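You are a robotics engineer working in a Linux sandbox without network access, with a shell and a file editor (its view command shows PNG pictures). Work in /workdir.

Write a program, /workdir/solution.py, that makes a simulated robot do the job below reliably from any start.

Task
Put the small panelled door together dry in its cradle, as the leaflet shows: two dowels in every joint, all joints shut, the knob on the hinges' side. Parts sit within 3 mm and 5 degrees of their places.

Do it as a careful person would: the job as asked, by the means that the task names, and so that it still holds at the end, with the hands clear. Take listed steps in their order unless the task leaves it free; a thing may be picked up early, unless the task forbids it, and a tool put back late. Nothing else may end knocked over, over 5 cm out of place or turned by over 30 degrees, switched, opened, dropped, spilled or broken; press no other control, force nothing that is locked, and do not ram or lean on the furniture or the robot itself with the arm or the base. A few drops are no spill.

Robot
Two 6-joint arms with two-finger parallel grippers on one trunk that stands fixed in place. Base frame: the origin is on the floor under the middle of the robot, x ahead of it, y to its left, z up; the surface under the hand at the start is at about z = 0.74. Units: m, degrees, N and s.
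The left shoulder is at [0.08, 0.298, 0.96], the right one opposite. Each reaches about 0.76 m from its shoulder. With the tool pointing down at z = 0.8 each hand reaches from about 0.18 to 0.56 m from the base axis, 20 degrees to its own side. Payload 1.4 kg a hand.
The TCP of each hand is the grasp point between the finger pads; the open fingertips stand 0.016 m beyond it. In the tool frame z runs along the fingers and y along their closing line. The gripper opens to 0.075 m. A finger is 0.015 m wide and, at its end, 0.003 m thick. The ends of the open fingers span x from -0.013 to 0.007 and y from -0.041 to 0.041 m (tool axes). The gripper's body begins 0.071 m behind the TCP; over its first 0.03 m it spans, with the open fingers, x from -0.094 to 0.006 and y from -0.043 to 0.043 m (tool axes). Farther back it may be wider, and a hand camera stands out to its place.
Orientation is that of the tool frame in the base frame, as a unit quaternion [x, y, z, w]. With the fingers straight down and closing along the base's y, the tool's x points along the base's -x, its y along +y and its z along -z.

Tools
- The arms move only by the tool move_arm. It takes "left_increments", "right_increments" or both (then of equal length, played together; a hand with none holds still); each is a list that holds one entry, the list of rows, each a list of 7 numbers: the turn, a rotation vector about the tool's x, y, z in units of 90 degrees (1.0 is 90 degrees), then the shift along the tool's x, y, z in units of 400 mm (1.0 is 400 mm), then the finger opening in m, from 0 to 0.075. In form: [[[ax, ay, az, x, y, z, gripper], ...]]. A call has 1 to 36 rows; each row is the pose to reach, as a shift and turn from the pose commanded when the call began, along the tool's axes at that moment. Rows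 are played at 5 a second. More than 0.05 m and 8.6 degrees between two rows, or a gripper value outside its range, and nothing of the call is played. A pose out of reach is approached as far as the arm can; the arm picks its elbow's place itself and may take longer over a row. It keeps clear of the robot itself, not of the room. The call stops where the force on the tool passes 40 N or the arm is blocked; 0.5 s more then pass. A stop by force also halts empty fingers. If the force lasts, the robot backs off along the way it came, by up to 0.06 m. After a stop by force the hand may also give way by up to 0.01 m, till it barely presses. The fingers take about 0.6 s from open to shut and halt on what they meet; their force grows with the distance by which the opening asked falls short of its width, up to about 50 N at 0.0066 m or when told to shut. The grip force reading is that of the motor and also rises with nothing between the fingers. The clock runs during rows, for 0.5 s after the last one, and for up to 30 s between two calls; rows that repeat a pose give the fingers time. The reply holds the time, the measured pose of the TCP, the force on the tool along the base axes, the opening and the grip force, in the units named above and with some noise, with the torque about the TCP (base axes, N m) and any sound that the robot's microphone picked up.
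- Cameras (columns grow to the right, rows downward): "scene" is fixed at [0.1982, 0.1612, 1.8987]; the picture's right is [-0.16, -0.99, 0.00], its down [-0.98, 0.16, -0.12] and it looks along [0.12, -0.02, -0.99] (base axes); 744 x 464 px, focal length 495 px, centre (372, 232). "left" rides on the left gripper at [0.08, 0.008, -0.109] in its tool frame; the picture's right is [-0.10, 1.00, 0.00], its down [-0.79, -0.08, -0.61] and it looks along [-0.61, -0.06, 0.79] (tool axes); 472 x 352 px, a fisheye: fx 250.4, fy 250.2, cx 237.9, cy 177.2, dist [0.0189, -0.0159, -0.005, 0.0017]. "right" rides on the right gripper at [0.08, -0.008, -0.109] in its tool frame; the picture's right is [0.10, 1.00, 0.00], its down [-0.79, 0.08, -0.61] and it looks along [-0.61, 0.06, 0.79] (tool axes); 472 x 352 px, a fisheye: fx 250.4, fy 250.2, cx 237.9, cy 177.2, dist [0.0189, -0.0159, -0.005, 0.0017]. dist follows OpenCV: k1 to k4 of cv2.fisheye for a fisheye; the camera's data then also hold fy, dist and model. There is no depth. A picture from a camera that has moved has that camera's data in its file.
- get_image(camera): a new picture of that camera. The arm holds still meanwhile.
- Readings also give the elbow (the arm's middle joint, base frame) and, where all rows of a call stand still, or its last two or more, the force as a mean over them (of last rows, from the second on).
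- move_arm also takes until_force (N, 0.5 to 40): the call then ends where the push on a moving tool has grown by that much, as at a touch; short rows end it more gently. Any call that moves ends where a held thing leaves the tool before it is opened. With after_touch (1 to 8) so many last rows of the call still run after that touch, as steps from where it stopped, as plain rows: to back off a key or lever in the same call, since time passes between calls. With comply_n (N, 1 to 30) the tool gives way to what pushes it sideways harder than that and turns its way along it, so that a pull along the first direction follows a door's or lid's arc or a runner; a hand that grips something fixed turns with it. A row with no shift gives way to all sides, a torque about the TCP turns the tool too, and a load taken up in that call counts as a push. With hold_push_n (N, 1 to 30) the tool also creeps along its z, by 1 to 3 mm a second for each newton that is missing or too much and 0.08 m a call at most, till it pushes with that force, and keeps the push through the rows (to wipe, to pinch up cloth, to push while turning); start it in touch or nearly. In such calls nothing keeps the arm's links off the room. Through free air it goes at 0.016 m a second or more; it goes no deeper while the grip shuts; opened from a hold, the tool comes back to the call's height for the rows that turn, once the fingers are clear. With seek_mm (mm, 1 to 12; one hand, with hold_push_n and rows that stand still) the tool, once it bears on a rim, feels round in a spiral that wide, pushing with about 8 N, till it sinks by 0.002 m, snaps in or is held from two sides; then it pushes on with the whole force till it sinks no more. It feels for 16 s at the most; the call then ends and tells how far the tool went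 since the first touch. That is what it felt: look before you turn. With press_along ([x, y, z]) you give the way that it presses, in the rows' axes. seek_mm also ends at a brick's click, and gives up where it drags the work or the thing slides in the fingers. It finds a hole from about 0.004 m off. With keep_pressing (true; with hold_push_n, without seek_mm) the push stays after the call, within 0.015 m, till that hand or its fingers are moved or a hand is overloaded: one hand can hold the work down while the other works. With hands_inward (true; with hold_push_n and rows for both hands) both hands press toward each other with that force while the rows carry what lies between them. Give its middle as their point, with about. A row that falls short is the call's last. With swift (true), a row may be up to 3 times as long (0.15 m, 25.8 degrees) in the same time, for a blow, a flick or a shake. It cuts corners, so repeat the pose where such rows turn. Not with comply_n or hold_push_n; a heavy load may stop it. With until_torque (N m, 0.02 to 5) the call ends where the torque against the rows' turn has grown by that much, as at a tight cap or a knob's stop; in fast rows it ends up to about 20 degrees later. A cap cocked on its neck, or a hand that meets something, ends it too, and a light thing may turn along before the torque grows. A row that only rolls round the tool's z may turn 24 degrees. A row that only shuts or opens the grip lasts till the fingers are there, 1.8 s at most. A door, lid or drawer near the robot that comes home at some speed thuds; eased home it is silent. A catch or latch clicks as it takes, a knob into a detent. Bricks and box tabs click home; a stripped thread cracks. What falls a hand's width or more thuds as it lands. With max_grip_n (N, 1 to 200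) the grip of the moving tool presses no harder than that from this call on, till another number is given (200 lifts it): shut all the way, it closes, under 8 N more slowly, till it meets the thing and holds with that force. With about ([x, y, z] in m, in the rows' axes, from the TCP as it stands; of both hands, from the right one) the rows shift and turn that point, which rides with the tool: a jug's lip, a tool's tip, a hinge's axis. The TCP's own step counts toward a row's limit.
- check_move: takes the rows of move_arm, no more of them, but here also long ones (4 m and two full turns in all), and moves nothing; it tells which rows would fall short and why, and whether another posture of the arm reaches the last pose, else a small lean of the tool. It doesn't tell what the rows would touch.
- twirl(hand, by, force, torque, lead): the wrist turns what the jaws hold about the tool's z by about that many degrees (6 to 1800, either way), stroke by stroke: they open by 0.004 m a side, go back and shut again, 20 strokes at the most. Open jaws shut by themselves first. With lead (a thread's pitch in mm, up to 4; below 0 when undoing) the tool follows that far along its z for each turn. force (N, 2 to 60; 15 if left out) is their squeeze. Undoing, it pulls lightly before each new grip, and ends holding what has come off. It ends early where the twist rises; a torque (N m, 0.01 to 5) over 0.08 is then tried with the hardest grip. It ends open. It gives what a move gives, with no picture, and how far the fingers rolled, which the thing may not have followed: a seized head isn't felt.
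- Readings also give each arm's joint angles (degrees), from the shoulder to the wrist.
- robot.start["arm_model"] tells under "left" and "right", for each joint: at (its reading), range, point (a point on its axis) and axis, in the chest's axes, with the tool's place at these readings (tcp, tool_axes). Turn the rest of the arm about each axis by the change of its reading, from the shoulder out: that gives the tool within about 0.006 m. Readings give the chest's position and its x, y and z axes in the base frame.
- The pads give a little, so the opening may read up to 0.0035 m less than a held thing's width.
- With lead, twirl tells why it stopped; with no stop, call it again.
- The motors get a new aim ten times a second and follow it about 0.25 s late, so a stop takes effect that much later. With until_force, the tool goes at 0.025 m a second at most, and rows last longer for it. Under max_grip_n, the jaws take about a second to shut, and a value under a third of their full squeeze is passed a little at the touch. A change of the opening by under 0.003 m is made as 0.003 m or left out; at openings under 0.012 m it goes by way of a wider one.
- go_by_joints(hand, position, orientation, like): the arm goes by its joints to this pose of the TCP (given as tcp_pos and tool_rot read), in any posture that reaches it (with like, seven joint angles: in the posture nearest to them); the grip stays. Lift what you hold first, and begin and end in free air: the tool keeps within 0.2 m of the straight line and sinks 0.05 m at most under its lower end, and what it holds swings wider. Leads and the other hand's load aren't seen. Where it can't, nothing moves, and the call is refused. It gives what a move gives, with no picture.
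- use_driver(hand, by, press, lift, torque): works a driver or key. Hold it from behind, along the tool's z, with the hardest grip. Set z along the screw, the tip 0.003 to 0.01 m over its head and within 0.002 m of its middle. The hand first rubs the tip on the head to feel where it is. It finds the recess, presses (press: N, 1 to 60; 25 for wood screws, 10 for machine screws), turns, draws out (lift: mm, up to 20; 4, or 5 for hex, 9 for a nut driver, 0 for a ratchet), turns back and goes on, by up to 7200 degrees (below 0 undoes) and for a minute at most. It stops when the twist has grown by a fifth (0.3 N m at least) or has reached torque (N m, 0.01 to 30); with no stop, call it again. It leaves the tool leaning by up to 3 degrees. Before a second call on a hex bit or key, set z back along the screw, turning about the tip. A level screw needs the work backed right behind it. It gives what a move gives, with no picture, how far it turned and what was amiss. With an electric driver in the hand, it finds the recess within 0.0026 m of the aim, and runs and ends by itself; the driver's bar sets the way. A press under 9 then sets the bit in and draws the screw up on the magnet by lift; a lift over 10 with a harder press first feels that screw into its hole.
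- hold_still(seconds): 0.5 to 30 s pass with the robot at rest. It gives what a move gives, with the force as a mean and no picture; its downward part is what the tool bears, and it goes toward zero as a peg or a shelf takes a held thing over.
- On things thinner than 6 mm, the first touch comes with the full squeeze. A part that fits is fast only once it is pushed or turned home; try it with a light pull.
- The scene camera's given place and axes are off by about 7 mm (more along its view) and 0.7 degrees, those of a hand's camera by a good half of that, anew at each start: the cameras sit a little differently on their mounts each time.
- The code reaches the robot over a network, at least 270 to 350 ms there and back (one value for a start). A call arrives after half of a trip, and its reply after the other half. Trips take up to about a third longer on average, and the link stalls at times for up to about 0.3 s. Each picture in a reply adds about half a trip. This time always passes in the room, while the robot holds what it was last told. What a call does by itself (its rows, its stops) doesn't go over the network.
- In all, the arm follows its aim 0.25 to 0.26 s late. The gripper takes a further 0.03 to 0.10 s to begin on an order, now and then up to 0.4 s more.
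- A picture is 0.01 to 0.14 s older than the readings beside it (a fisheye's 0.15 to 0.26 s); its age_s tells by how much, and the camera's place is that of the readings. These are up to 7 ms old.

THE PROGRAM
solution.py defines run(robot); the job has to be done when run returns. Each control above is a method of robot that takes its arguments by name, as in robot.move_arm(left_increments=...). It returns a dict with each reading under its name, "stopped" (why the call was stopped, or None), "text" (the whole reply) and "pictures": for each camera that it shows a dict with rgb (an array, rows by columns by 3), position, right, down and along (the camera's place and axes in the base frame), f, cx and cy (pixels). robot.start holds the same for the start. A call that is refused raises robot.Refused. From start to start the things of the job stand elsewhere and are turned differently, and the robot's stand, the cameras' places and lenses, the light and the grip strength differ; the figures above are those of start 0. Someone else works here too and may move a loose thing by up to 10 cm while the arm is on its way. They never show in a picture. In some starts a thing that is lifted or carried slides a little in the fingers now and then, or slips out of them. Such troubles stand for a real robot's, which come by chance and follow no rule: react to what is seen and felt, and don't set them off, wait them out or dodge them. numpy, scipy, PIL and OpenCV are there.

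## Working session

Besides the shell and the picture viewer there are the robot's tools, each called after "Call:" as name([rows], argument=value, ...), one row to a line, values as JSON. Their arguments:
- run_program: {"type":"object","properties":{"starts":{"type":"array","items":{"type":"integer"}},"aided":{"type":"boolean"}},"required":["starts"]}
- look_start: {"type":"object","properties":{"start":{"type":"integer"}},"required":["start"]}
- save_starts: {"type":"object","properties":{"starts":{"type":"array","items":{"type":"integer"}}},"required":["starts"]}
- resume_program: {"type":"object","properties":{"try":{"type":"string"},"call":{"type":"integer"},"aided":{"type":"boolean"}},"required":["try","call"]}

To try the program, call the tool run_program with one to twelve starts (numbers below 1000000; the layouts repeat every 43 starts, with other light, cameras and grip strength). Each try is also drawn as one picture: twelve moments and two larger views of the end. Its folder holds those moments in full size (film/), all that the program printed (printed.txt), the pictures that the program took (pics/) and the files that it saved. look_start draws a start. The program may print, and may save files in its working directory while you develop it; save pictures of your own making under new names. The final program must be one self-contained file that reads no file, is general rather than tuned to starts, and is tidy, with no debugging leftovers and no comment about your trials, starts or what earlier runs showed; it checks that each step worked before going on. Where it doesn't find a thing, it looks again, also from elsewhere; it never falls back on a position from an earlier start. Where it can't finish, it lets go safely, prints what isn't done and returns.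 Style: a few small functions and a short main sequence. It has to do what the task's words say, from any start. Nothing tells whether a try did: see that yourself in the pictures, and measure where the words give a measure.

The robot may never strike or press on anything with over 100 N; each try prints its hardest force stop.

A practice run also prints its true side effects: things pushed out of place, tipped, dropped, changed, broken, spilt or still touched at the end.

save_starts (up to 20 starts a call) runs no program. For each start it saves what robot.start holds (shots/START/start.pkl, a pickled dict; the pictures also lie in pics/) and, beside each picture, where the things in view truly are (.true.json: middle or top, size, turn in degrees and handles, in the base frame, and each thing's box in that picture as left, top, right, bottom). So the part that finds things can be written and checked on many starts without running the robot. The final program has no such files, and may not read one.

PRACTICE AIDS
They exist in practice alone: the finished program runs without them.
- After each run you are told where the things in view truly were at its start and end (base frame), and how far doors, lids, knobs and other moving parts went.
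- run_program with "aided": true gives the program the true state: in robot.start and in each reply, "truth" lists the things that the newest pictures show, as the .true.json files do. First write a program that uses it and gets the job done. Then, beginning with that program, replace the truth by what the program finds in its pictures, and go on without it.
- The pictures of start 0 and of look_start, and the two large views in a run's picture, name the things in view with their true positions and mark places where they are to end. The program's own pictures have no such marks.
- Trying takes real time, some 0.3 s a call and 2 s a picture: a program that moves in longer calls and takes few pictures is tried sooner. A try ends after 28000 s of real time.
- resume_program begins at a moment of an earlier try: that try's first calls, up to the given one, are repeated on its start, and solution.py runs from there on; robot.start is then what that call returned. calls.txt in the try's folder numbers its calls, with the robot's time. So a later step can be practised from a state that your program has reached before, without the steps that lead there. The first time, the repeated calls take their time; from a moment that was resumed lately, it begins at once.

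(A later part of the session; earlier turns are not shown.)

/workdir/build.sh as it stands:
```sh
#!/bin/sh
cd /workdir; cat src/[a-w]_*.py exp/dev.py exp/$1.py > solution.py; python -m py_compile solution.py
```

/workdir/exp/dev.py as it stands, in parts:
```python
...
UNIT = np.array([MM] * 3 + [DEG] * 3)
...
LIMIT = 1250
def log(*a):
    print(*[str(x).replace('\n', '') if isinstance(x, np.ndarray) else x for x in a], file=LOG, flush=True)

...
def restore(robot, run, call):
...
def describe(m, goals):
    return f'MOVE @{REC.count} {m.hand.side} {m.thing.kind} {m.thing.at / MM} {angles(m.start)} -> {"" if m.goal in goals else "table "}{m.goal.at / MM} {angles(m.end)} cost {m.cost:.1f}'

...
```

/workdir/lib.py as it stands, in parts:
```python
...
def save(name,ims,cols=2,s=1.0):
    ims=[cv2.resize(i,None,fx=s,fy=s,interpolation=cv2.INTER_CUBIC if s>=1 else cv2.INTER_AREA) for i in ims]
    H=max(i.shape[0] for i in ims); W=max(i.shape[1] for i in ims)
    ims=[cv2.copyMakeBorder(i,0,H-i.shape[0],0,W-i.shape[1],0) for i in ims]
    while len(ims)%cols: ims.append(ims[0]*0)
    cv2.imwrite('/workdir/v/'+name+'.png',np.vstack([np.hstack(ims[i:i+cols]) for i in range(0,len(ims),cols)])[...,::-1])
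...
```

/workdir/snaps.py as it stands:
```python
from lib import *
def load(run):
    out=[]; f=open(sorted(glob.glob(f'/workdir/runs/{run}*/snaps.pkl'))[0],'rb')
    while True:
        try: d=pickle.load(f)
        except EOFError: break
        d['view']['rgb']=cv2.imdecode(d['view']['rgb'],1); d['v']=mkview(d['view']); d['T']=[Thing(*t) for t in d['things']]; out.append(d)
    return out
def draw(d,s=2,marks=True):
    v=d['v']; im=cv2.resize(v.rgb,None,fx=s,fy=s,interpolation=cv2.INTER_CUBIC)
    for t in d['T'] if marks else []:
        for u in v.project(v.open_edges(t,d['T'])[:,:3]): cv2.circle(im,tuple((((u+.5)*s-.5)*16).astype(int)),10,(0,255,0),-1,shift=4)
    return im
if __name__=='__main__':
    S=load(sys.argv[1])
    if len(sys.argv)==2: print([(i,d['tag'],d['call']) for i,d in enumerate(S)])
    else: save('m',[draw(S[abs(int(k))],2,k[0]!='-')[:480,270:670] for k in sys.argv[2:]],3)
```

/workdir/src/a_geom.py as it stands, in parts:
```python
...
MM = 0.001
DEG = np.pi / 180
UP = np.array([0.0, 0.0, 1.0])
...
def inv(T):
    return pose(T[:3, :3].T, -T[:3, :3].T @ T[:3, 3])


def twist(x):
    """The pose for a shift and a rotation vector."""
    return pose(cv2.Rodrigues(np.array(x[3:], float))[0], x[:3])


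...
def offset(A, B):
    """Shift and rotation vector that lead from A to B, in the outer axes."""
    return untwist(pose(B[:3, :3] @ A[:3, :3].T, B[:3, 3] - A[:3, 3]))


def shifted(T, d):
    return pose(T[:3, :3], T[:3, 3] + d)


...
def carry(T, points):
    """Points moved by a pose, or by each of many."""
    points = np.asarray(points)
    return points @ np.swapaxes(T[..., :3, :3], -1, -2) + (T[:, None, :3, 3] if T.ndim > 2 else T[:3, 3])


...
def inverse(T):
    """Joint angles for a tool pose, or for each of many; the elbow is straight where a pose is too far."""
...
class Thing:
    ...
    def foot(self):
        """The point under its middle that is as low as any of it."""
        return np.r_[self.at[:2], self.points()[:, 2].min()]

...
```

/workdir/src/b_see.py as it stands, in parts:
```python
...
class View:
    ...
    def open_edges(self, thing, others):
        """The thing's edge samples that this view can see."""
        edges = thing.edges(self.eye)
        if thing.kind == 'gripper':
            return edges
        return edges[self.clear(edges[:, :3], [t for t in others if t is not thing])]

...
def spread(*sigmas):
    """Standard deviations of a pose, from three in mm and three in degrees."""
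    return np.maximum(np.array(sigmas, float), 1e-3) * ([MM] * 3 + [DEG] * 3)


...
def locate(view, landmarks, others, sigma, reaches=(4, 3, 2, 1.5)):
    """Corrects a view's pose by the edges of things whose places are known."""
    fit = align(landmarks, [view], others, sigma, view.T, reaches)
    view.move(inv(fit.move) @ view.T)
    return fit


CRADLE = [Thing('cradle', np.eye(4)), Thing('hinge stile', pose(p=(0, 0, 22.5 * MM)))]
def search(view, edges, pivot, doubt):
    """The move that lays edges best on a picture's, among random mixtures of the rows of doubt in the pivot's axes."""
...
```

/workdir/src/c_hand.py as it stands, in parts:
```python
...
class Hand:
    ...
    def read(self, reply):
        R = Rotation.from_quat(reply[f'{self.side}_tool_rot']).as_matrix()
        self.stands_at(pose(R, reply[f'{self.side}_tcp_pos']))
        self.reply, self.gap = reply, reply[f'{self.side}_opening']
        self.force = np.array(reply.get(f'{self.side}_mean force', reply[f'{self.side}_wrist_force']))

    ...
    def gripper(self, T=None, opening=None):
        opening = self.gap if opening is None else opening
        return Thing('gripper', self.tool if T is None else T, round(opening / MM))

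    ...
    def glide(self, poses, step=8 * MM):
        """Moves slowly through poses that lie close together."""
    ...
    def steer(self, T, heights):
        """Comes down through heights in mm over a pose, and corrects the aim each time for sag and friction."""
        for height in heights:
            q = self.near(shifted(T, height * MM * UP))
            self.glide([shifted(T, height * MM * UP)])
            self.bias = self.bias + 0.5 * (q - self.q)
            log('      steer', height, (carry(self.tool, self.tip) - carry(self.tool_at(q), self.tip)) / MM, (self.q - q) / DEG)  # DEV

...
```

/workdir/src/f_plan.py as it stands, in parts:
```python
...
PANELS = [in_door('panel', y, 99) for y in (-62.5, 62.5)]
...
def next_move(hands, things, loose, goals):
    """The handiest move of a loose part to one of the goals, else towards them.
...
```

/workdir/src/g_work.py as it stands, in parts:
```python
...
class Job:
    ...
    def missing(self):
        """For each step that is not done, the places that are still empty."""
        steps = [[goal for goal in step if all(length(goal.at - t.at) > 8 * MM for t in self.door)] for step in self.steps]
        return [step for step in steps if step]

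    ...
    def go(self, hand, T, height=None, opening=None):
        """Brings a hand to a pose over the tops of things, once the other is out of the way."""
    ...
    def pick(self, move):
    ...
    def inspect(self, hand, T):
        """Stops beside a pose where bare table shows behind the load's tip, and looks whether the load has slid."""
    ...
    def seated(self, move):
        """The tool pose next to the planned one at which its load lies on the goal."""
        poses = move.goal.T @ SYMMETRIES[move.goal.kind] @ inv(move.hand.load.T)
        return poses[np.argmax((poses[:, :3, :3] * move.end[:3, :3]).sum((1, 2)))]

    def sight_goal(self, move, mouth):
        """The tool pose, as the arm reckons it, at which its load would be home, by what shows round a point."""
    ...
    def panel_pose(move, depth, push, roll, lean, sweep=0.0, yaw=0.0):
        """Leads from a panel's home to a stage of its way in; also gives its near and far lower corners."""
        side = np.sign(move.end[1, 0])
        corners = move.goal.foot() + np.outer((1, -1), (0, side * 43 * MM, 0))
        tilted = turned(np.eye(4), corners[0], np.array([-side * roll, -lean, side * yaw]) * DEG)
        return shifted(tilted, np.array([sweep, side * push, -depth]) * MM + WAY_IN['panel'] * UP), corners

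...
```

```bash
cd /workdir && cat > exp/p1.py <<'E'

def trial(job, move, dx, dy, dyaw, roll=4.5, lean=3):
    hand = move.hand
    def stage(depth):
        push = np.interp(depth, (2, 7), (-1, 1)) + dy
        return job.panel_pose(move, depth, push, roll, lean, dx, dyaw)
    entry, corners = stage(0)
    home = job.seated(move); hand.tip = carry(inv(home), corners[0])
    job.go(hand, shifted(entry @ home, 25 * MM * UP))
    for heights in ((19, 14, 10, 7), (5, 3.5, 2)):
        home = job.sight_goal(move, carry(entry, corners[0]))
        hand.tip = carry(inv(job.seated(move)), corners[0])
        hand.steer(entry @ home, heights)
    out = []
    for depth in (0, 2, 4, 6, 8, 10, 12, 14):
        hand.steer(stage(depth)[0] @ home, [0])
        d = (carry(hand.tool @ inv(home), corners) - corners) / MM
        out.append('%d:(%.1f x%.1f,%.1f y%.1f)' % (depth, 116 - d[0, 2], d[0, 0], d[1, 0], d[0, 1]))
        if 116 - d[0, 2] < depth - 3.5: out.append('BLOCKED'); break
    log('TRIAL', dx, dy, dyaw, ' '.join(out))
    hand.glide([shifted(hand.tool, 14 * MM * UP), shifted(entry @ home, 15 * MM * UP)], 4 * MM)

@guarded
def run(robot):
    global LIMIT; LIMIT = 3000
    job = restore(robot, RUN, CALL)
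    move = next_move(job.hands, job.things, job.loose, job.missing()[0])
    log(describe(move, PANELS)); job.pick(move); hand = move.hand
    home = job.seated(move); hand.tip = carry(inv(home), move.goal.foot())
    job.inspect(hand, shifted(home, 141 * MM * UP))
    for args in [(0, 0, 0), (-1, 0, 0), (1, 0, 0), (-2, 0, 0), (2, 0, 0), (-3, 0, 0), (0, -1.5, 0), (0, 1.5, 0), (0, -3, 0), (0, 0, 1), (0, 0, -1), (0, 0, 2), (0, 0, -2), (0, 0, 0)]:
        trial(job, move, *args)
RUN, CALL = '036_start18', 613
E
./build.sh p1
```

```text
(no output)
```

Call:
resume_program(try="036_start18", call=613, aided=true)

```text
start 18: the program ran to its end; ended at 1268 s after 4 calls; force stops 0; side effects: none; picture: runs/037_start18/film.png
truly, at the start (base frame, m): knob stile middle [0.28, -0.121, 0.762], turned -87.0 degrees; end rail middle [0.334, 0.194, 0.795], turned -150.0 degrees; twin-grooved rail middle [0.548, 0.543, 0.795], turned -101.0 degrees; end rail middle [0.341, 0.523, 0.795], turned 24.0 degrees; plywood door panel middle [0.375, 0.42, 0.806], turned -90.0 degrees; plywood door panel middle [0.375, 0.3, 0.806], turned -90.0 degrees; fluted dowel middle [0.434, -0.235, 0.76], turned -132.0 degrees; fluted dowel middle [0.409, -0.009, 0.76], turned -56.0 degrees; fluted dowel middle [0.441, -0.281, 0.76], turned 37.0 degrees; fluted dowel middle [0.681, 0.027, 0.76], turned -115.0 degrees; fluted dowel middle [0.555, -0.009, 0.745], turned 89.0 degrees; fluted dowel middle [0.388, -0.331, 0.76], turned -21.0 degrees; fluted dowel middle [0.557, -0.343, 0.76], turned 26.0 degrees; fluted dowel middle [0.343, -0.048, 0.76], turned -133.0 degrees; fluted dowel middle [0.335, 0.091, 0.76], turned -171.0 degrees; fluted dowel middle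 [0.59, -0.434, 0.76], turned 108.0 degrees
truly, at the end (base frame, m): knob stile middle [0.28, -0.121, 0.762], turned -87.0 degrees; end rail middle [0.495, 0.195, 0.84], turned -90.0 degrees; twin-grooved rail middle [0.494, 0.07, 0.84], turned -89.0 degrees; end rail middle [0.494, -0.055, 0.84], turned 90.0 degrees; plywood door panel middle [0.375, 0.42, 0.806], turned -90.0 degrees; plywood door panel middle [0.495, 0.007, 0.839], turned 90.0 degrees; fluted dowel middle [0.434, -0.235, 0.76], turned -132.0 degrees; fluted dowel middle [0.441, -0.281, 0.76], turned 37.0 degrees; fluted dowel middle [0.681, 0.027, 0.76], turned -115.0 degrees; fluted dowel middle [0.369, -0.163, 0.745], turned -180.0 degrees; fluted dowel middle [0.557, -0.343, 0.76], turned 26.0 degrees; fluted dowel middle [0.481, -0.375, 0.76], turned 47.0 degrees; slotted block middle [0.375, 0.36, 0.754], turned -90.0 degrees; hinge stile middle [0.495, 0.07, 0.762], turned -90.0 degrees; wide top board middle [0.317, -0.827, 0.764], turned -90.0 degrees
<run_path>.Trouble: things round the panel are not where they were
```

```bash
cd /workdir; ./L 037_start18 | head; ./L 036_start18 | awk '/checkpoint 613/{f=1} f' | head -12 | cut -c1-140; for s in 23 31; do ./L 036_start$s | grep -B4 "TROUBLE things" | cut -c1-140; done
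```

```text
MOVE @613 left panel [-120.3  349.4   66.4] yaw 90 pitch 32 -> [ 0.  62.5 99. ] yaw -90 pitch 32 cost 7.1
  truth new 617 knob stile [ 280. -121.  762.] -87.0 0
  truth new 617 end rail [495. 195. 840.] -90.0 0
  truth new 617 middle rail [494.  70. 840.] -89.0 0
  truth new 617 end rail [494. -55. 840.] 90.0 0
  truth new 617 panel [375. 420. 806.] -90.0 0
  truth new 617 panel [495.   7. 839.] 90.0 0
  truth new 617 dowel [ 434. -235.  760.] -132.0 0
  truth new 617 dowel [495. 184. 784.] -30.0 0
  truth new 617 dowel [ 441. -281.  760.] 37.0 0
== checkpoint 613 t=1256
  truth new 620 panel [495.   7. 839.] 90.0 0
left 11 33 [-449.6  227.8  218.5] [ 0.   0.3 -1.  -2.6  0.2 -2.6]
right 11 33 [-436.8 -368.5  220.1] [ 0.   0.7  0.7 -1.1 -0.3  2.1]
stock [('lea', 198, -343, 10), ('rac', 94, -313, 11), ('kno', -204, -190, 22), ('sta', -121, 290, 14), ('dow', -61, -305, 20), ('dow', -54, 
MOVE @684 left panel [-120.5  350.2   66.2] yaw 90 pitch 32 -> [ 0.  62.5 99. ] yaw -90 pitch 32 cost 7.1
  hover [ 1.4 -0.7 -0.5 -0.2 -0.1 -0.4] 0.62 156
  shut 4.2 [-0.5 -0.5 -0.6  0.   0.2 -0. ]
  load [ 0.8 -0.  -0.2 -0.1  0.1 -0.1] 0.53 82 slid [ 0.2 -0.7  0.9] 0.55 
  load [-0.   0.  -0.1  0.   0.1  0.2] 0.73 133 slid [-0.  -0.1  0.1] 0.73 
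  load [ 0.1  0.1  0.1  0.  -0.1  0. ] 0.64 133 slid [ 0.   0.1 -0.1] 0.64 
  locate [ 1.7 -0.5  0.2 -0.2  0.4 -0.1] 0.91 302 seat [0. 0. 0.] 0.0 0
stock [('lea', 180, -270, 10), ('rac', 20, -325, 11), ('kno', -166, -264, 22), ('sta', -186, 246, 14), ('pan', -187, 186, 66), ('pan', -186,
== checkpoint 78 t=131
MOVE @78 left dowel [ -36.6 -122.    26.3] yaw -55 pitch 20 -> [  0. 114.  45.] yaw -15 pitch 20 cost 5.0
  hover [ 0.3  1.1 -0.1 -0.   0.   0. ] 0.3 48
TROUBLE things round the dowel are not where they were @ 82
--
  GONE dowel [ -51.  -297.3   20.6]
  GONE dowel [149.5  43.6  20.6]
  GONE dowel [181.3  -4.7  20.5]
  hover [-1.4 -0.1  0.   1.  -2.  -1.6] 0.37 48
TROUBLE things round the dowel are not where they were @ 165
--
  truth new 288 dowel [494. -16. 785.] -58.0 0
  GONE dowel [ -72.2 -164.4   20.4]
  GONE dowel [-74.7 -75.3  20.1]
  hover [-0.9 -1.4  0.   0.   0.  -0. ] 0.09 48
TROUBLE things round the dowel are not where they were @ 288
  seen dowel [136.  45.] -1.0 [-0.3  0.6 -0.8 -0.  -0.   0. ] 0.88 52
  seen dowel [114.  45.] -0.9 [-0.4  0.5 -0.6 -0.  -0.   0. ] 0.9 41
MOVE @322 left dowel [-59.6  79.2   5. ] yaw 3 pitch 20 -> table [-111.6 -281.6    4.6] yaw -90 pitch 20 cost 28.5
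  hover [0. 0. 0. 0. 0. 0.] 0.0 0
TROUBLE things round the dowel are not where they were @ 326
--
  seen dowel [136.  45.] -1.2 [-0.4  0.4 -0.8 -0.  -0.   0. ] 0.98 52
  seen dowel [114.  45.] -0.9 [-0.6  0.3 -0.4 -0.  -0.   0. ] 0.84 42
MOVE @413 left dowel [-59.7  78.8   5. ] yaw 2 pitch 20 -> table [-111.1 -281.6    4.6] yaw -90 pitch 20 cost 26.2
  hover [0. 0. 0. 0. 0. 0.] 0.0 0
TROUBLE things round the dowel are not where they were @ 417
```

```bash
cd /workdir && sed -i "s/    job = restore(robot, RUN, CALL)/    job = restore(robot, RUN, CALL); job.stale = False/" exp/p1.py && ./build.sh p1 && grep -c GONE runs/036_*/log.txt | tr '\n' ' '; grep GONE runs/036_start{18,23,31}/log.txt | cut -c1-90; python - <<'E'
from snaps import *
ims=[]
for r in ('036_start18','036_start23','036_start31'):
    S=load(r); last=None
    for i,d in enumerate(S):
        if d['tag']=='gone' and d['call']!=last:
            last=d['call']; im=draw(dict(v=d['v'],T=sum((e['T'] for e in S if e['tag']=='gone' and e['call']==last),[])),2); ims.append(im); print(r,d['call'])
save('m',ims[:4],2,0.75)
E
```

```text
runs/036_start1/log.txt:0 runs/036_start12/log.txt:0 runs/036_start16/log.txt:0 runs/036_start18/log.txt:2 runs/036_start2/log.txt:0 runs/036_start23/log.txt:7 runs/036_start26/log.txt:0 runs/036_start31/log.txt:0 runs/036_start42/log.txt:0 runs/036_start5/log.txt:0 runs/036_start7/log.txt:0 runs/036_start8/log.txt:0 runs/036_start18/log.txt:  GONE dowel [ -61.  -304.9   20.6]
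runs/036_start18/log.txt:  GONE dowel [-125.9 -231.8    4.6]
runs/036_start23/log.txt:  GONE dowel [ -72.3 -164.4   20.3]
runs/036_start23/log.txt:  GONE dowel [  81.2 -141.6   20.4]
runs/036_start23/log.txt:  GONE dowel [ -51.  -297.3   20.6]
runs/036_start23/log.txt:  GONE dowel [149.5  43.6  20.6]
runs/036_start23/log.txt:  GONE dowel [181.3  -4.7  20.5]
runs/036_start23/log.txt:  GONE dowel [ -72.2 -164.4   20.4]
runs/036_start23/log.txt:  GONE dowel [-74.7 -75.3  20.1]
036_start18 596
036_start23 165
036_start23 288
```

View /workdir/v/m.png

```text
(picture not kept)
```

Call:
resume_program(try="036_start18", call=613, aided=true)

```text
start 18: the program ran to its end; ended at 1610 s after 254 calls; force stops 0; side effects: door panel is still touched; picture: runs/038_start18/film.png
truly, at the start (base frame, m): knob stile middle [0.28, -0.121, 0.762], turned -87.0 degrees; end rail middle [0.334, 0.194, 0.795], turned -150.0 degrees; twin-grooved rail middle [0.548, 0.543, 0.795], turned -101.0 degrees; end rail middle [0.341, 0.523, 0.795], turned 24.0 degrees; plywood door panel middle [0.375, 0.42, 0.806], turned -90.0 degrees; plywood door panel middle [0.375, 0.3, 0.806], turned -90.0 degrees; fluted dowel middle [0.434, -0.235, 0.76], turned -132.0 degrees; fluted dowel middle [0.409, -0.009, 0.76], turned -56.0 degrees; fluted dowel middle [0.441, -0.281, 0.76], turned 37.0 degrees; fluted dowel middle [0.681, 0.027, 0.76], turned -115.0 degrees; fluted dowel middle [0.555, -0.009, 0.745], turned 89.0 degrees; fluted dowel middle [0.388, -0.331, 0.76], turned -21.0 degrees; fluted dowel middle [0.557, -0.343, 0.76], turned 26.0 degrees; fluted dowel middle [0.343, -0.048, 0.76], turned -133.0 degrees; fluted dowel middle [0.335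, 0.091, 0.76], turned -171.0 degrees; fluted dowel middle [0.59, -0.434, 0.76], turned 108.0 degrees
truly, at the end (base frame, m): knob stile middle [0.28, -0.121, 0.762], turned -87.0 degrees; end rail middle [0.495, 0.195, 0.84], turned -89.0 degrees; twin-grooved rail middle [0.494, 0.07, 0.84], turned -91.0 degrees; end rail middle [0.494, -0.055, 0.84], turned 90.0 degrees; plywood door panel middle [0.493, 0.139, 0.972], turned 90.0 degrees; plywood door panel middle [0.495, 0.007, 0.839], turned 90.0 degrees; fluted dowel middle [0.434, -0.235, 0.76], turned -132.0 degrees; fluted dowel middle [0.441, -0.281, 0.76], turned 37.0 degrees; fluted dowel middle [0.681, 0.027, 0.76], turned -115.0 degrees; fluted dowel middle [0.369, -0.163, 0.745], turned -180.0 degrees; fluted dowel middle [0.557, -0.343, 0.76], turned 26.0 degrees; fluted dowel middle [0.481, -0.375, 0.76], turned 47.0 degrees; hinge stile middle [0.495, 0.07, 0.762], turned -90.0 degrees; slotted block middle [0.375, 0.36, 0.754], turned -90.0 degrees; wide top board middle [0.317, -0.827, 0.764], turned -90.0 degrees
```

```bash
cd /workdir; grep -e TRIAL -e Error -e Trouble runs/038_start18/log.txt | cut -c1-260; grep -e "locate" runs/038_start18/log.txt | sed -n '2~2p' | cut -c1-110 | head -5
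```

```text
TRIAL 0 0 0 0:(-1.0 x0.3,0.1 y-0.9) 2:(-1.1 x0.9,0.6 y-1.2) 4:(4.1 x0.6,0.4 y-0.9) 6:(5.8 x0.1,-0.1 y-0.1) 8:(7.3 x0.7,0.5 y0.1) 10:(10.9 x0.5,0.3 y0.7) 12:(12.8 x0.0,-0.2 y0.8) 14:(13.4 x0.5,0.2 y1.0)
TRIAL -1 0 0 0:(-1.6 x-0.4,-1.0 y-1.2) 2:(1.0 x-0.5,-0.7 y-1.5) 4:(4.4 x-1.4,-1.5 y-1.0) 6:(6.2 x-0.6,-0.7 y-0.1) 8:(6.7 x-0.3,-0.3 y-0.1) 10:(11.7 x-0.9,-0.9 y0.2) 12:(12.8 x-0.6,-0.8 y0.9) 14:(15.4 x-0.4,-0.7 y1.0)
TRIAL 1 0 0 0:(-0.2 x0.8,0.4 y-0.9) 2:(3.1 x0.4,0.2 y-0.3) 4:(3.0 x0.5,0.2 y-0.2) 6:(3.9 x0.8,0.8 y0.3) 8:(5.2 x2.4,2.4 y0.7) 10:(5.4 x3.1,3.0 y0.6) BLOCKED
TRIAL -2 0 0 0:(-0.4 x-1.6,-1.9 y-1.1) 2:(3.3 x-1.6,-1.9 y-1.4) 4:(3.5 x-0.9,-1.1 y-0.9) 6:(6.9 x-1.5,-1.7 y0.1) 8:(8.1 x-1.1,-1.5 y0.2) 10:(7.1 x-1.5,-1.7 y0.3) 12:(8.4 x-1.1,-1.5 y0.2) BLOCKED
TRIAL 2 0 0 0:(-1.5 x2.4,2.0 y-1.0) 2:(-1.4 x4.8,4.6 y-1.0) 4:(-0.9 x3.5,3.1 y-2.1) BLOCKED
TRIAL -3 0 0 0:(-1.0 x-2.2,-2.7 y-0.4) 2:(-0.8 x-1.4,-1.5 y-0.5) 4:(-0.5 x-0.8,-1.1 y-0.7) BLOCKED
TRIAL 0 -1.5 0 0:(1.1 x0.5,0.1 y-2.3) 2:(3.3 x1.0,1.0 y-2.7) 4:(6.3 x-1.0,-1.0 y-2.2) 6:(7.0 x-0.2,-0.0 y-1.0) 8:(10.3 x-0.6,-1.0 y-1.1) 10:(9.8 x-0.3,-0.7 y-1.1) 12:(11.9 x0.1,-0.4 y-0.9) 14:(13.3 x0.1,-0.2 y-0.4)
TRIAL 0 1.5 0 0:(-0.8 x0.6,0.5 y-0.0) 2:(-0.7 x0.7,0.7 y0.0) 4:(-0.5 x0.9,0.8 y-0.1) BLOCKED
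TRIAL 0 -3 0 0:(-1.1 x-0.4,-0.4 y-4.3) 2:(-0.7 x1.5,0.9 y-2.6) 4:(2.2 x0.3,-0.2 y-2.1) 6:(7.2 x0.1,-0.2 y-1.8) 8:(9.2 x0.3,0.1 y-1.9) 10:(12.9 x-0.7,-0.8 y-1.6) 12:(12.9 x-0.6,-0.7 y-1.4) 14:(12.7 x0.3,0.1 y-1.5)
TRIAL 0 0 1 0:(-4.2 x1.1,2.6 y-0.9) BLOCKED
TRIAL 0 0 -1 0:(-1.3 x0.3,-1.3 y-1.0) 2:(-0.5 x1.4,-0.3 y-1.1) 4:(-0.5 x1.8,0.1 y-1.0) BLOCKED
TRIAL 0 0 2 0:(-2.4 x0.8,3.1 y-1.6) 2:(0.0 x0.6,3.3 y-1.3) 4:(3.3 x0.4,3.2 y-0.7) 6:(4.7 x0.9,4.0 y0.1) 8:(5.3 x1.4,4.4 y0.5) 10:(5.4 x1.9,4.9 y0.3) BLOCKED
TRIAL 0 0 -2 0:(2.0 x-0.2,-3.6 y-2.0) 2:(2.3 x0.0,-3.4 y-2.1) 4:(3.9 x-0.0,-3.5 y-1.9) 6:(5.3 x0.1,-3.5 y-0.8) 8:(5.4 x0.9,-2.5 y-0.1) 10:(6.2 x0.5,-3.0 y-0.1) BLOCKED
TRIAL 0 0 0 0:(-1.4 x0.6,0.2 y-1.1) 2:(2.3 x0.1,-0.2 y-0.7) 4:(3.8 x1.0,0.6 y-0.1) 6:(6.8 x0.9,0.9 y-0.1) 8:(5.5 x0.8,0.4 y0.1) 10:(7.7 x0.7,0.4 y0.6) 12:(9.9 x0.7,0.5 y0.9) 14:(11.8 x0.9,0.7 y0.8)
  locate [ 1.6 -1.2 -0.2 -0.1  0.5 -0.1] 0.87 316 seat [-0.1  0.1 -0. ] 0.6 25
  locate [ 1.5 -1.1 -0.  -0.1  0.4  0. ] 0.85 343 seat [ 0.6  0.  -0. ] 0.81 26
  locate [ 1.3 -0.8 -0.  -0.1  0.4 -0. ] 0.89 318 seat [ 0.4  0.1 -0. ] 0.91 25
  locate [ 1.4 -1.6 -0.3 -0.1  0.5  0.1] 0.85 365 seat [ 0.6  0.2 -0. ] 0.67 25
  locate [ 1.4 -1.7  0.4 -0.   0.4  0.1] 0.87 302 seat [ 0.2  0.4 -0. ] 0.8 19
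```

```bash
cd /workdir && ./L 036_start23 | grep -v "truth new" | cut -c1-200 | head -40; grep -n "sight" runs/036_start23/log.txt | awk 'NR<=60' | awk '{print $(NF-1)"/"$NF}' | tr '\n' ' '
```

```text
left 13 13 [-419.8  180.   214.3] [ 0.   0.1 -0.3  4.  -1.7 -0.5]
right 12 11 [-419.4 -420.5  216.6] [ 0.   0.8 -0.6  4.1 -1.3  0.3]
stock [('lea', 180, -270, 10), ('rac', 20, -325, 11), ('kno', -166, -264, 22), ('sta', -186, 246, 14), ('pan', -187, 186, 66), ('pan', -186, 306, 66), ('end', 31, 383, 55
== checkpoint 78 t=131
MOVE @78 left dowel [ -36.6 -122.    26.3] yaw -55 pitch 20 -> [  0. 114.  45.] yaw -15 pitch 20 cost 5.0
  hover [ 0.3  1.1 -0.1 -0.   0.   0. ] 0.3 48
TROUBLE things round the dowel are not where they were @ 82
left 13 26 [-419.7  180.   214.4] [ 0.   0.2 -0.1  4.  -1.7 -0.5]
right 12 22 [-419.3 -420.6  215.5] [ 0.   0.8 -0.8  4.4 -1.3  0.3]
stock [('lea', 180, -269, 10), ('rac', 20, -325, 11), ('kno', -166, -264, 23), ('sta', -186, 246, 14), ('end', 31, 383, 55), ('mid', -11, 272, 55), ('end', -70, 44, 55), 
== checkpoint 162 t=327
MOVE @162 right dowel [  18.2 -199.3   15. ] yaw 100 pitch 6 -> [   0. -136.   45.] yaw -75 pitch -46 cost 15.7
  GONE dowel [ -72.3 -164.4   20.3]
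  GONE dowel [  81.2 -141.6   20.4]
  GONE dowel [ -51.  -297.3   20.6]
  GONE dowel [149.5  43.6  20.6]
  GONE dowel [181.3  -4.7  20.5]
  hover [-1.4 -0.1  0.   1.  -2.  -1.6] 0.37 48
TROUBLE things round the dowel are not where they were @ 165
left 13 39 [-419.5  180.2  214.1] [ 0.   0.1 -0.1  4.  -1.7 -0.5]
right 12 34 [-419.4 -420.4  215.2] [ 0.   0.8 -0.8  4.4 -1.3  0.3]
stock [('lea', 180, -270, 10), ('rac', 20, -325, 11), ('kno', -166, -264, 23), ('sta', -187, 247, 14), ('end', 31, 383, 55), ('mid', -11, 272, 55), ('end', -70, 44, 55), 
== checkpoint 245 t=536
MOVE @245 right dowel [  17.9 -199.3   15.5] yaw 100 pitch 6 -> [   0. -136.   45.] yaw -75 pitch -46 cost 16.5
  hover [ 1.8  1.7 -0.2 -0.3  1.2 -0.7] 0.81 48
  shut 8.4 [-2.  -0.4 -3.3 -0.1  0.2  0. ]
  load [ 0.4  0.2  0.1  0.   0.1 -0. ] 0.65 17 slid [-0.   0.9  0.6] 0.65 
  load [ 0.  -0.   0.1 -0.  -0.   0. ] 0.82 17 slid [ 0.2  0.8 -0. ] 0.82 
  load [ 0.  0. -0.  0.  0. -0.] 0.84 17 slid [ 0.  -0.3  0.1] 0.85 
  locate [-0.9 -0.8  0.5  0.   0.3 -0. ] 0.98 328 seat [ 0.  -0.2 -0. ] 1.0 24
  load [-0.  0.  0.  0.  0. -0.] 0.71 17 slid [ 0.2  0.4 -3.1] 0.81 
  locate [-1.3 -0.4  0.5  0.   0.3 -0. ] 0.98 304 seat [ 0.1  0.  -0. ] 1.0 33
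  press 7 0 [ 0.8 -0.3 14.7] [-0.2  0.1  0.2] [-3.2  1.   6.5]
  press 13 12 [ 2.  -0.4  9.6] [-0.5 -0.5 -0.1] [ 3.2  1.2 10.4]
  press 16 12 [ 2.1 -0.3  2.1] [-1.  -0.8 -0.2] [ 1.7  0.5 14.5]
  press 19 12 [1.4 0.8 0.1] [-0.5 -0.5 -0.1] [ 0.2  1.9 19.1]
  press 22 12 [1.6 1.3 0.1] [-0.3 -0.4  0. ] [-1.   1.8 22. ]
  press 8 0 [ 1.1  0.5 -1.5] [-0.6 -0.3  0. ] [ 0.1 -0.5  8.2]
  press 0 0 [-0.  -0.1 -1.3] [-0.7 -0.4  0.1] [-2.5 -0.  -0.2]
== checkpoint 283 t=640
0.9/458 0.85/416 0.82/375 0.87/210 0.88/457 0.81/554 0.83/580 0.89/138 0.89/422 0.96/303 0.81/139 0.96/49 0.91/54 0.9/449 0.85/408 0.83/367 0.87/209 0.87/458 0.81/553 0.83/581 0.87/140 0.89/420 0.96/303 0.81/139 0.96/49 0.91/54 0.9/449 0.85/408 0.83/368 0.87/209 0.87/458 0.81/553 0.83/581 0.87/140 0.89/421 0.96/303 0.81/139 0.96/49 0.91/54 0.88/292 0.86/297 0.85/91 0.72/95 0.82/564 0.94/431 0.95/284 0.87/175 0.7/97 0.78/46 0.6/47 0.91/234 0.88/293 0.87/297 0.85/98 0.7/91 0.81/563 0.94/427 0.95/282 0.87/174 0.68/97 
```

```bash
cd /workdir && sed -n 160,167p runs/036_start23/calls.txt; sed -n 244,250p runs/036_start23/calls.txt;  sed -n 284,290p runs/036_start23/calls.txt; ls runs/036_start23/pics | wc -l; ls runs/036_start23/pics | tail -5; python - <<'E'
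from snaps import *
S=load('036_start23')
for d in S:
    if d['tag']=='hover': print(d['call'],d['v'].T[:3,3]/MM,d['v'].T[:3,2], d['v'].T[:3,0])
E
grep -B6 -m1 "GONE" runs/036_start23/log.txt | cut -c1-200
```

```text
160 325.7 s move_arm
161 326.7 s move_arm
162 327.0 s get_image
163 350.6 s move_arm
164 352.8 s move_arm
165 353.1 s get_image
166 355.9 s move_arm
167 362.3 s move_arm
244 535.6 s move_arm
245 536.1 s get_image
246 564.4 s move_arm
247 567.0 s move_arm
248 567.5 s get_image
249 569.4 s move_arm
250 570.8 s move_arm
284 648.5 s move_arm
285 654.4 s move_arm
286 660.9 s move_arm
287 663.1 s move_arm
288 663.7 s get_image
289 666.7 s move_arm
290 673.1 s move_arm
172
306_right.png
311_right.json
311_right.png
332_left.json
332_left.png
82 [-96.97 -19.43 161.23] [ 0.44 -0.72 -0.53] [0.86 0.5  0.04]
165 [  42.15 -291.12  163.3 ] [-0.17  0.66 -0.73] [-0.96 -0.26 -0.01]
248 [  44.47 -294.05  165.93] [-0.17  0.67 -0.72] [-0.96 -0.27 -0.02]
288 [-56.13 -22.83 172.46] [ 0.14 -0.68 -0.72] [ 0.98  0.2  -0.  ]
    grooves [0.8 0.6]
    grooves [0.5 0.1]
stock [('lea', 180, -269, 10), ('rac', 20, -325, 11), ('kno', -166, -264, 23), ('sta', -186, 246, 14), ('end', 31, 383, 55), ('mid', -11, 272, 55), ('end', -70, 44, 55), ('dow', -72, -164, 20), ('dow'
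== checkpoint 162 t=327
MOVE @162 right dowel [  18.2 -199.3   15. ] yaw 100 pitch 6 -> [   0. -136.   45.] yaw -75 pitch -46 cost 15.7
    route 0 [  0.  102.4] [0. 0. 0. 0. 0. 0. 0. 0. 0. 0. 0. 0. 0. 0. 0. 0. 0. 0. 0. 0. 0. 0. 0. 0. 0. 0. 0. 0. 0. 0. 0. 0. 0. 0. 0.] least 30
  GONE dowel [ -72.3 -164.4   20.3]
```

```bash
cd /workdir && ls runs/036_start23/pics | grep json | tr '\n' ' ' | sed 's/.json//g' | cut -c1-900; echo; python - <<'E'
import json,glob
fs=sorted(glob.glob('runs/036_start23/pics/*.json'))
print(open(fs[-1]).read()[:700])
print([(f.split('/')[-1][:3],json.load(open(f)).get('age_s')) for f in fs][-45:])
E
```

```text
000_left 000_right 000_scene 006_left 010_left 013_left 017_left 021_left 025_left 029_left 032_left 037_left 040_left 045_left 048_left 052_left 058_right 062_right 065_right 069_right 073_right 076_right 080_right 084_right 087_right 091_right 094_right 098_right 103_left 112_left 115_left 119_left 122_left 126_left 129_left 133_left 136_left 140_left 143_left 147_left 150_left 153_left 158_right 161_right 165_right 168_right 171_right 175_right 178_right 181_right 185_right 188_right 191_right 194_right 198_right 206_left 209_left 212_left 215_left 219_left 222_left 225_left 228_left 232_left 235_left 238_left 241_left 245_left 249_right 253_right 256_right 259_right 262_right 266_right 269_right 272_right 275_right 279_right 282_right 285_right 289_right 298_right 301_right 306_right 311_right 332_left 

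{"position": [0.4287, 0.0834, 0.9104], "right": [0.98, 0.1931, 0.0487], "down": [0.0986, -0.683, 0.7238], "along": [0.173, -0.7044, -0.6883], "f": 250.4, "cx": 237.9, "cy": 177.2, "fy": 250.2, "dist": [0.0189, -0.0159, -0.005, 0.0017], "model": "fisheye", "age_s": 0.212}
[('153', 0.22), ('158', 0.242), ('161', 0.234), ('165', 0.253), ('168', 0.241), ('171', 0.248), ('175', 0.242), ('178', 0.258), ('181', 0.241), ('185', 0.233), ('188', 0.231), ('191', 0.238), ('194', 0.235), ('198', 0.257), ('206', 0.234), ('209', 0.209), ('212', 0.236), ('215', 0.218), ('219', 0.229), ('222', 0.223), ('225', 0.205), ('228', 0.214), ('232', 0.232), ('235', 0.207), ('238', 0.235), ('241', 0.225), ('245', 0.209), ('249', 0.26), ('253', 0.261), ('256', 0.244), ('259', 0.253), ('262', 0.239), ('266', 0.257), ('269', 0.261), ('272', 0.233), ('275', 0.239), ('279', 0.235), ('282', 0.242), ('285', 0.23), ('289', 0.243), ('298', 0.239), ('301', 0.239), ('306', 0.246), ('311', 0.243), ('332', 0.212)]
```

```bash
cd /workdir && python - <<'E'
from snaps import *
S=load('036_start23')
H=[d for d in S if d['tag']=='hover']
save('m',[draw(d,2) for d in H[:4]],2,0.7)
E
grep -n "route" runs/036_start23/log.txt | tail -12 | cut -c1-60
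```

```text
347:    route 0 [0. 0.] [0. 0. 0. 0. 0. 0. 0. 0. 0. 0. 0. 0.
349:    route 0 [0. 0.] [0. 0. 0. 0. 0. 0. 0. 0. 0. 0. 0. 0.
351:    route 0 [0. 0.] [0. 0. 0. 0. 0. 0. 0. 0. 0. 0. 0.] l
353:    route 0 [0. 0.] [0. 0. 0. 0. 0. 0. 0. 0. 0. 0. 0. 0.
355:    route 0 [0. 0.] [0. 0. 0. 0. 0. 0. 0. 0. 0. 0. 0.] l
357:    route 0 [0. 0.] [0. 0. 0. 0. 0. 0. 0. 0. 0. 0. 0. 0.
413:    route 0 [  0.  102.4] [0. 0. 0. 0. 0. 0. 0. 0. 0. 0.
425:    route 0 [152.4   0. ] [ 1.5  2.9  4.3  5.7  6.9  8.1
427:    route 0 [ 2.2 81.8] [0. 0. 0. 0. 0. 0. 0. 0. 0. 0. 0
451:    route 0 [124.8   0. ] [0. 0. 0. 0. 0. 0. 0. 0. 0. 0.
452:    route 0 [ 0.  87.5] [0. 0. 0. 0. 0. 0. 0. 0. 0. 0. 0
458:    route 0 [110.5   0. ] [0. 0. 0. 0. 0. 0. 0. 0. 0. 0.
```

View /workdir/v/m.png

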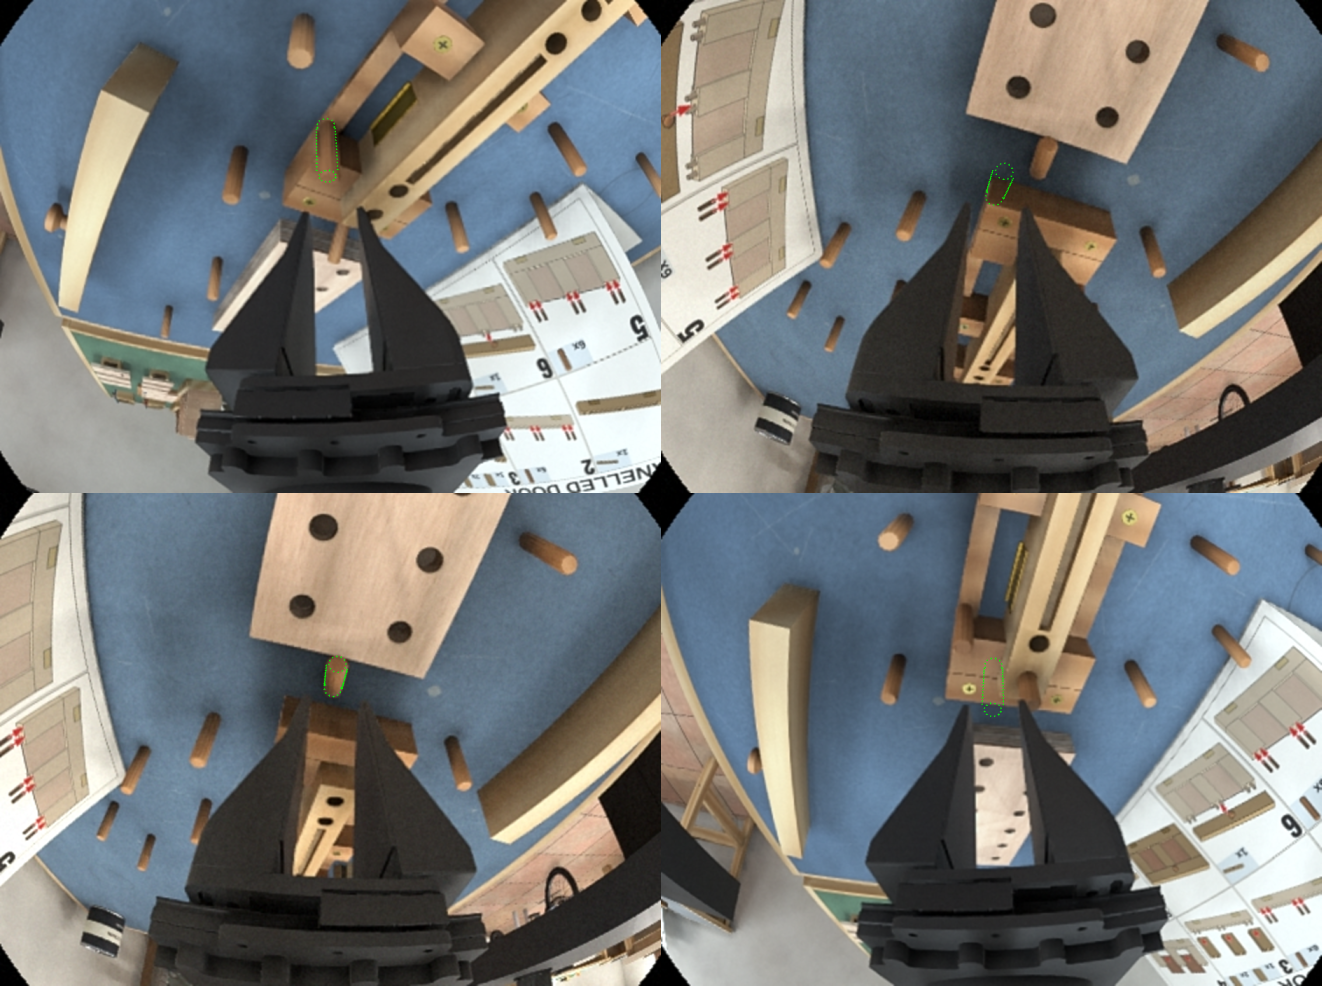

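```bash
cd /workdir && cat > t24.py <<'E'
from snaps import *
def check(run,call,tag,stname,side):
    S=load(run); d=[d for d in S if d['tag']==tag and d['call']==call][0]; v=d['v']
    st=pickle.load(open(f'runs/{run}/{stname}','rb')); h=st['hands'][side]
    loose=[Thing(*t) for t in st['loose']]; door=CRADLE+[Thing(*t) for t in st['door']]
    things=door+[t for t in loose if t.kind!='leaflet']
    T0=v.T.copy(); tool0=v.gripper.T.copy()
    e=np.vstack([v.open_edges(t,things) for t in things])
    v.move(inv(search(v,e,v.gripper.T,np.diag(spread(10,10,10,2,2,2))))@v.T)
    fit=locate(v,things,things,spread(10,10,10,3,3,3),(6,4,3,2,1.5))
    base=h['stand']@twist(h['model'][:6])
    print(run,call,fit.support,fit.samples,offset(tool0,v.gripper.T)/UNIT,'dq',(inverse(inv(base)@v.gripper.T)-inverse(inv(base)@tool0))/DEG,'q',inverse(inv(base)@tool0)/DEG)
check('036_start23',165,'hover','state_162.pkl',1)
check('036_start23',248,'hover','state_245.pkl',1)
check('036_start23',288,'hover','state_283.pkl',0)
check('036_start18',596,'gone','state_568.pkl',0)
E
OMP_NUM_THREADS=1 python t24.py; sed -n 590,598p runs/036_start18/calls.txt; grep -B8 -m1 GONE runs/036_start18/log.txt | cut -c1-140
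```

```text
036_start23 165 0.8762822106838902 707 [17.34  9.62 20.24  2.24 -4.02  0.05] dq [-0.   -0.86 -2.94 -0.79  0.01  0.06] q [ 28.38  59.43 -35.03 -25.67   4.84  70.36]
036_start23 248 0.8700252457516534 700 [-1.81 -0.72 -0.61  0.03  0.16  0.03] dq [-0.01 -0.42  0.93 -0.38  0.1   0.03] q [ 27.84  58.94 -35.09 -25.45   5.69  71.11]
036_start23 288 0.8629507095235766 825 [ 16.05 -14.3   22.02  -3.29  -3.95  -0.13] dq [-0.07 -0.87 -3.48 -0.79 -0.07 -0.01] q [-39.93  61.15 -39.77 -25.27  -4.94 -33.71]
036_start18 596 0.5238226937291457 935 [14.94 -1.54 33.73 -3.35 -4.5   0.32] dq [ 0.93  1.15 -8.43  1.88 -1.21 -0.19] q [-26.06  57.12 -67.8   -6.94 -33.12 -58.36]
590 1206.2 s move_arm
591 1206.6 s get_image
592 1209.8 s move_arm
593 1217.1 s move_arm
594 1217.4 s get_image
595 1219.6 s move_arm
596 1219.9 s get_image
597 1221.9 s move_arm
598 1223.3 s move_arm
      steer 4 [-0.2 -0.1 -0.3] [ 0.  -0.3  0.5 -0.5 -0.1  0. ]
      steer 1.5 [0.6 0.  0.9] [ 0.  -0.3  0.2 -0.2  0.   0.2]
      steer 0 [-0.3  0.1  0.5] [ 0.  -0.2  0.1 -0.  -0.  -0. ]
  shut 4.2 [ 0.1 -0.5 -1.2 -0.1  0.2 -0.1]
  load [ 0.4 -0.1  0.1  0.   0.2 -0.2] 0.68 82 slid [0.1 0.1 0.3] 0.67 
    route 0 [146.4   0. ] [1.9 3.6 5.  6.2 7.2 7.9 8.5 8.9 9.2 9.3 9.3 9.3 9.3 9.1 8.9 8.5 8.1 7.5 6.9 6.2 5.5 4.7 3.8 2.8 1.8 0.7 0.  0.  0
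  load [ 0.   0.   0.  -0.1 -0.1  0.3] 0.65 132 slid [ 0.   0.  -0.1] 0.65 
    route 0 [0. 0.] [0. 0. 0. 0. 0. 0. 0. 0. 0. 0. 0. 0. 0. 0. 0.] least 22
  GONE dowel [ -61.  -304.9   20.6]
```

```bash
cd /workdir && python - <<'E'
import re,glob,numpy as np
np.set_printoptions(precision=1,suppress=True,linewidth=200)
D=[];H=[]
for d in sorted(glob.glob('runs/03[568]_*')):
    prev=None
    for n,l in enumerate(open(d+'/log.txt')):
        if l.startswith('  locate'):
            v=np.array(list(map(float,re.findall(r'-?\d+\.?\d*',l))))
            if prev is None: prev=v
            else:
                D.append(v[:6]-prev[:6])
                if np.linalg.norm(D[-1][:3])>1.8: print(d,n,prev[:8],v[:8])
                prev=None
        elif l.startswith('MOVE'): prev=None
        if l.startswith('  hover'): H.append(list(map(float,re.findall(r'-?\d+\.?\d*',l)))[:7])
D=np.array(D);print(len(D),np.percentile(abs(D),[50,90,97],axis=0))
H=np.array(H);print(len(H),np.percentile(abs(H),[50,90,97],axis=0),np.sort(H[:,6])[:25]*100)
E
```

```text
runs/036_start18 698 [  4.5  -2.   -5.5   1.5   1.   -0.5   0.2 233. ] [  1.2   0.2   0.5  -0.2   0.3   0.1   0.9 182. ]
runs/036_start2 772 [  2.7   3.6  -1.2   0.1  -0.4  -0.3   0.8 280. ] [  1.6   2.   -0.3   0.1  -0.3  -0.2   0.6 369. ]
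runs/036_start8 1019 [-0.1 -1.3 -0.   0.   0.2  0.1  1.  98. ] [ -2.3  -0.6 -11.2   0.2  -0.7   0.1   0.8 100. ]
runs/038_start18 240 [  1.4   1.1   0.2  -0.2   0.3   0.2   0.9 294. ] [  1.   -0.7   0.4  -0.    0.3   0.    0.9 293. ]
169 [[0.2 0.3 0.2 0.  0.  0.1]
 [0.5 0.9 0.7 0.1 0.1 0.1]
 [0.8 1.5 0.9 0.2 0.2 0.2]]
231 [[0.7 0.6 0.1 0.  0.  0.1 0.7]
 [1.7 1.6 0.6 0.2 0.2 0.8 0.9]
 [2.3 2.1 1.  0.3 0.4 1.6 1. ]] [ 0.  0.  9. 29. 30. 31. 33. 34. 37. 39. 39. 40. 42. 43. 44. 44. 45. 45. 46. 46. 47. 47. 47. 47. 48.]
```

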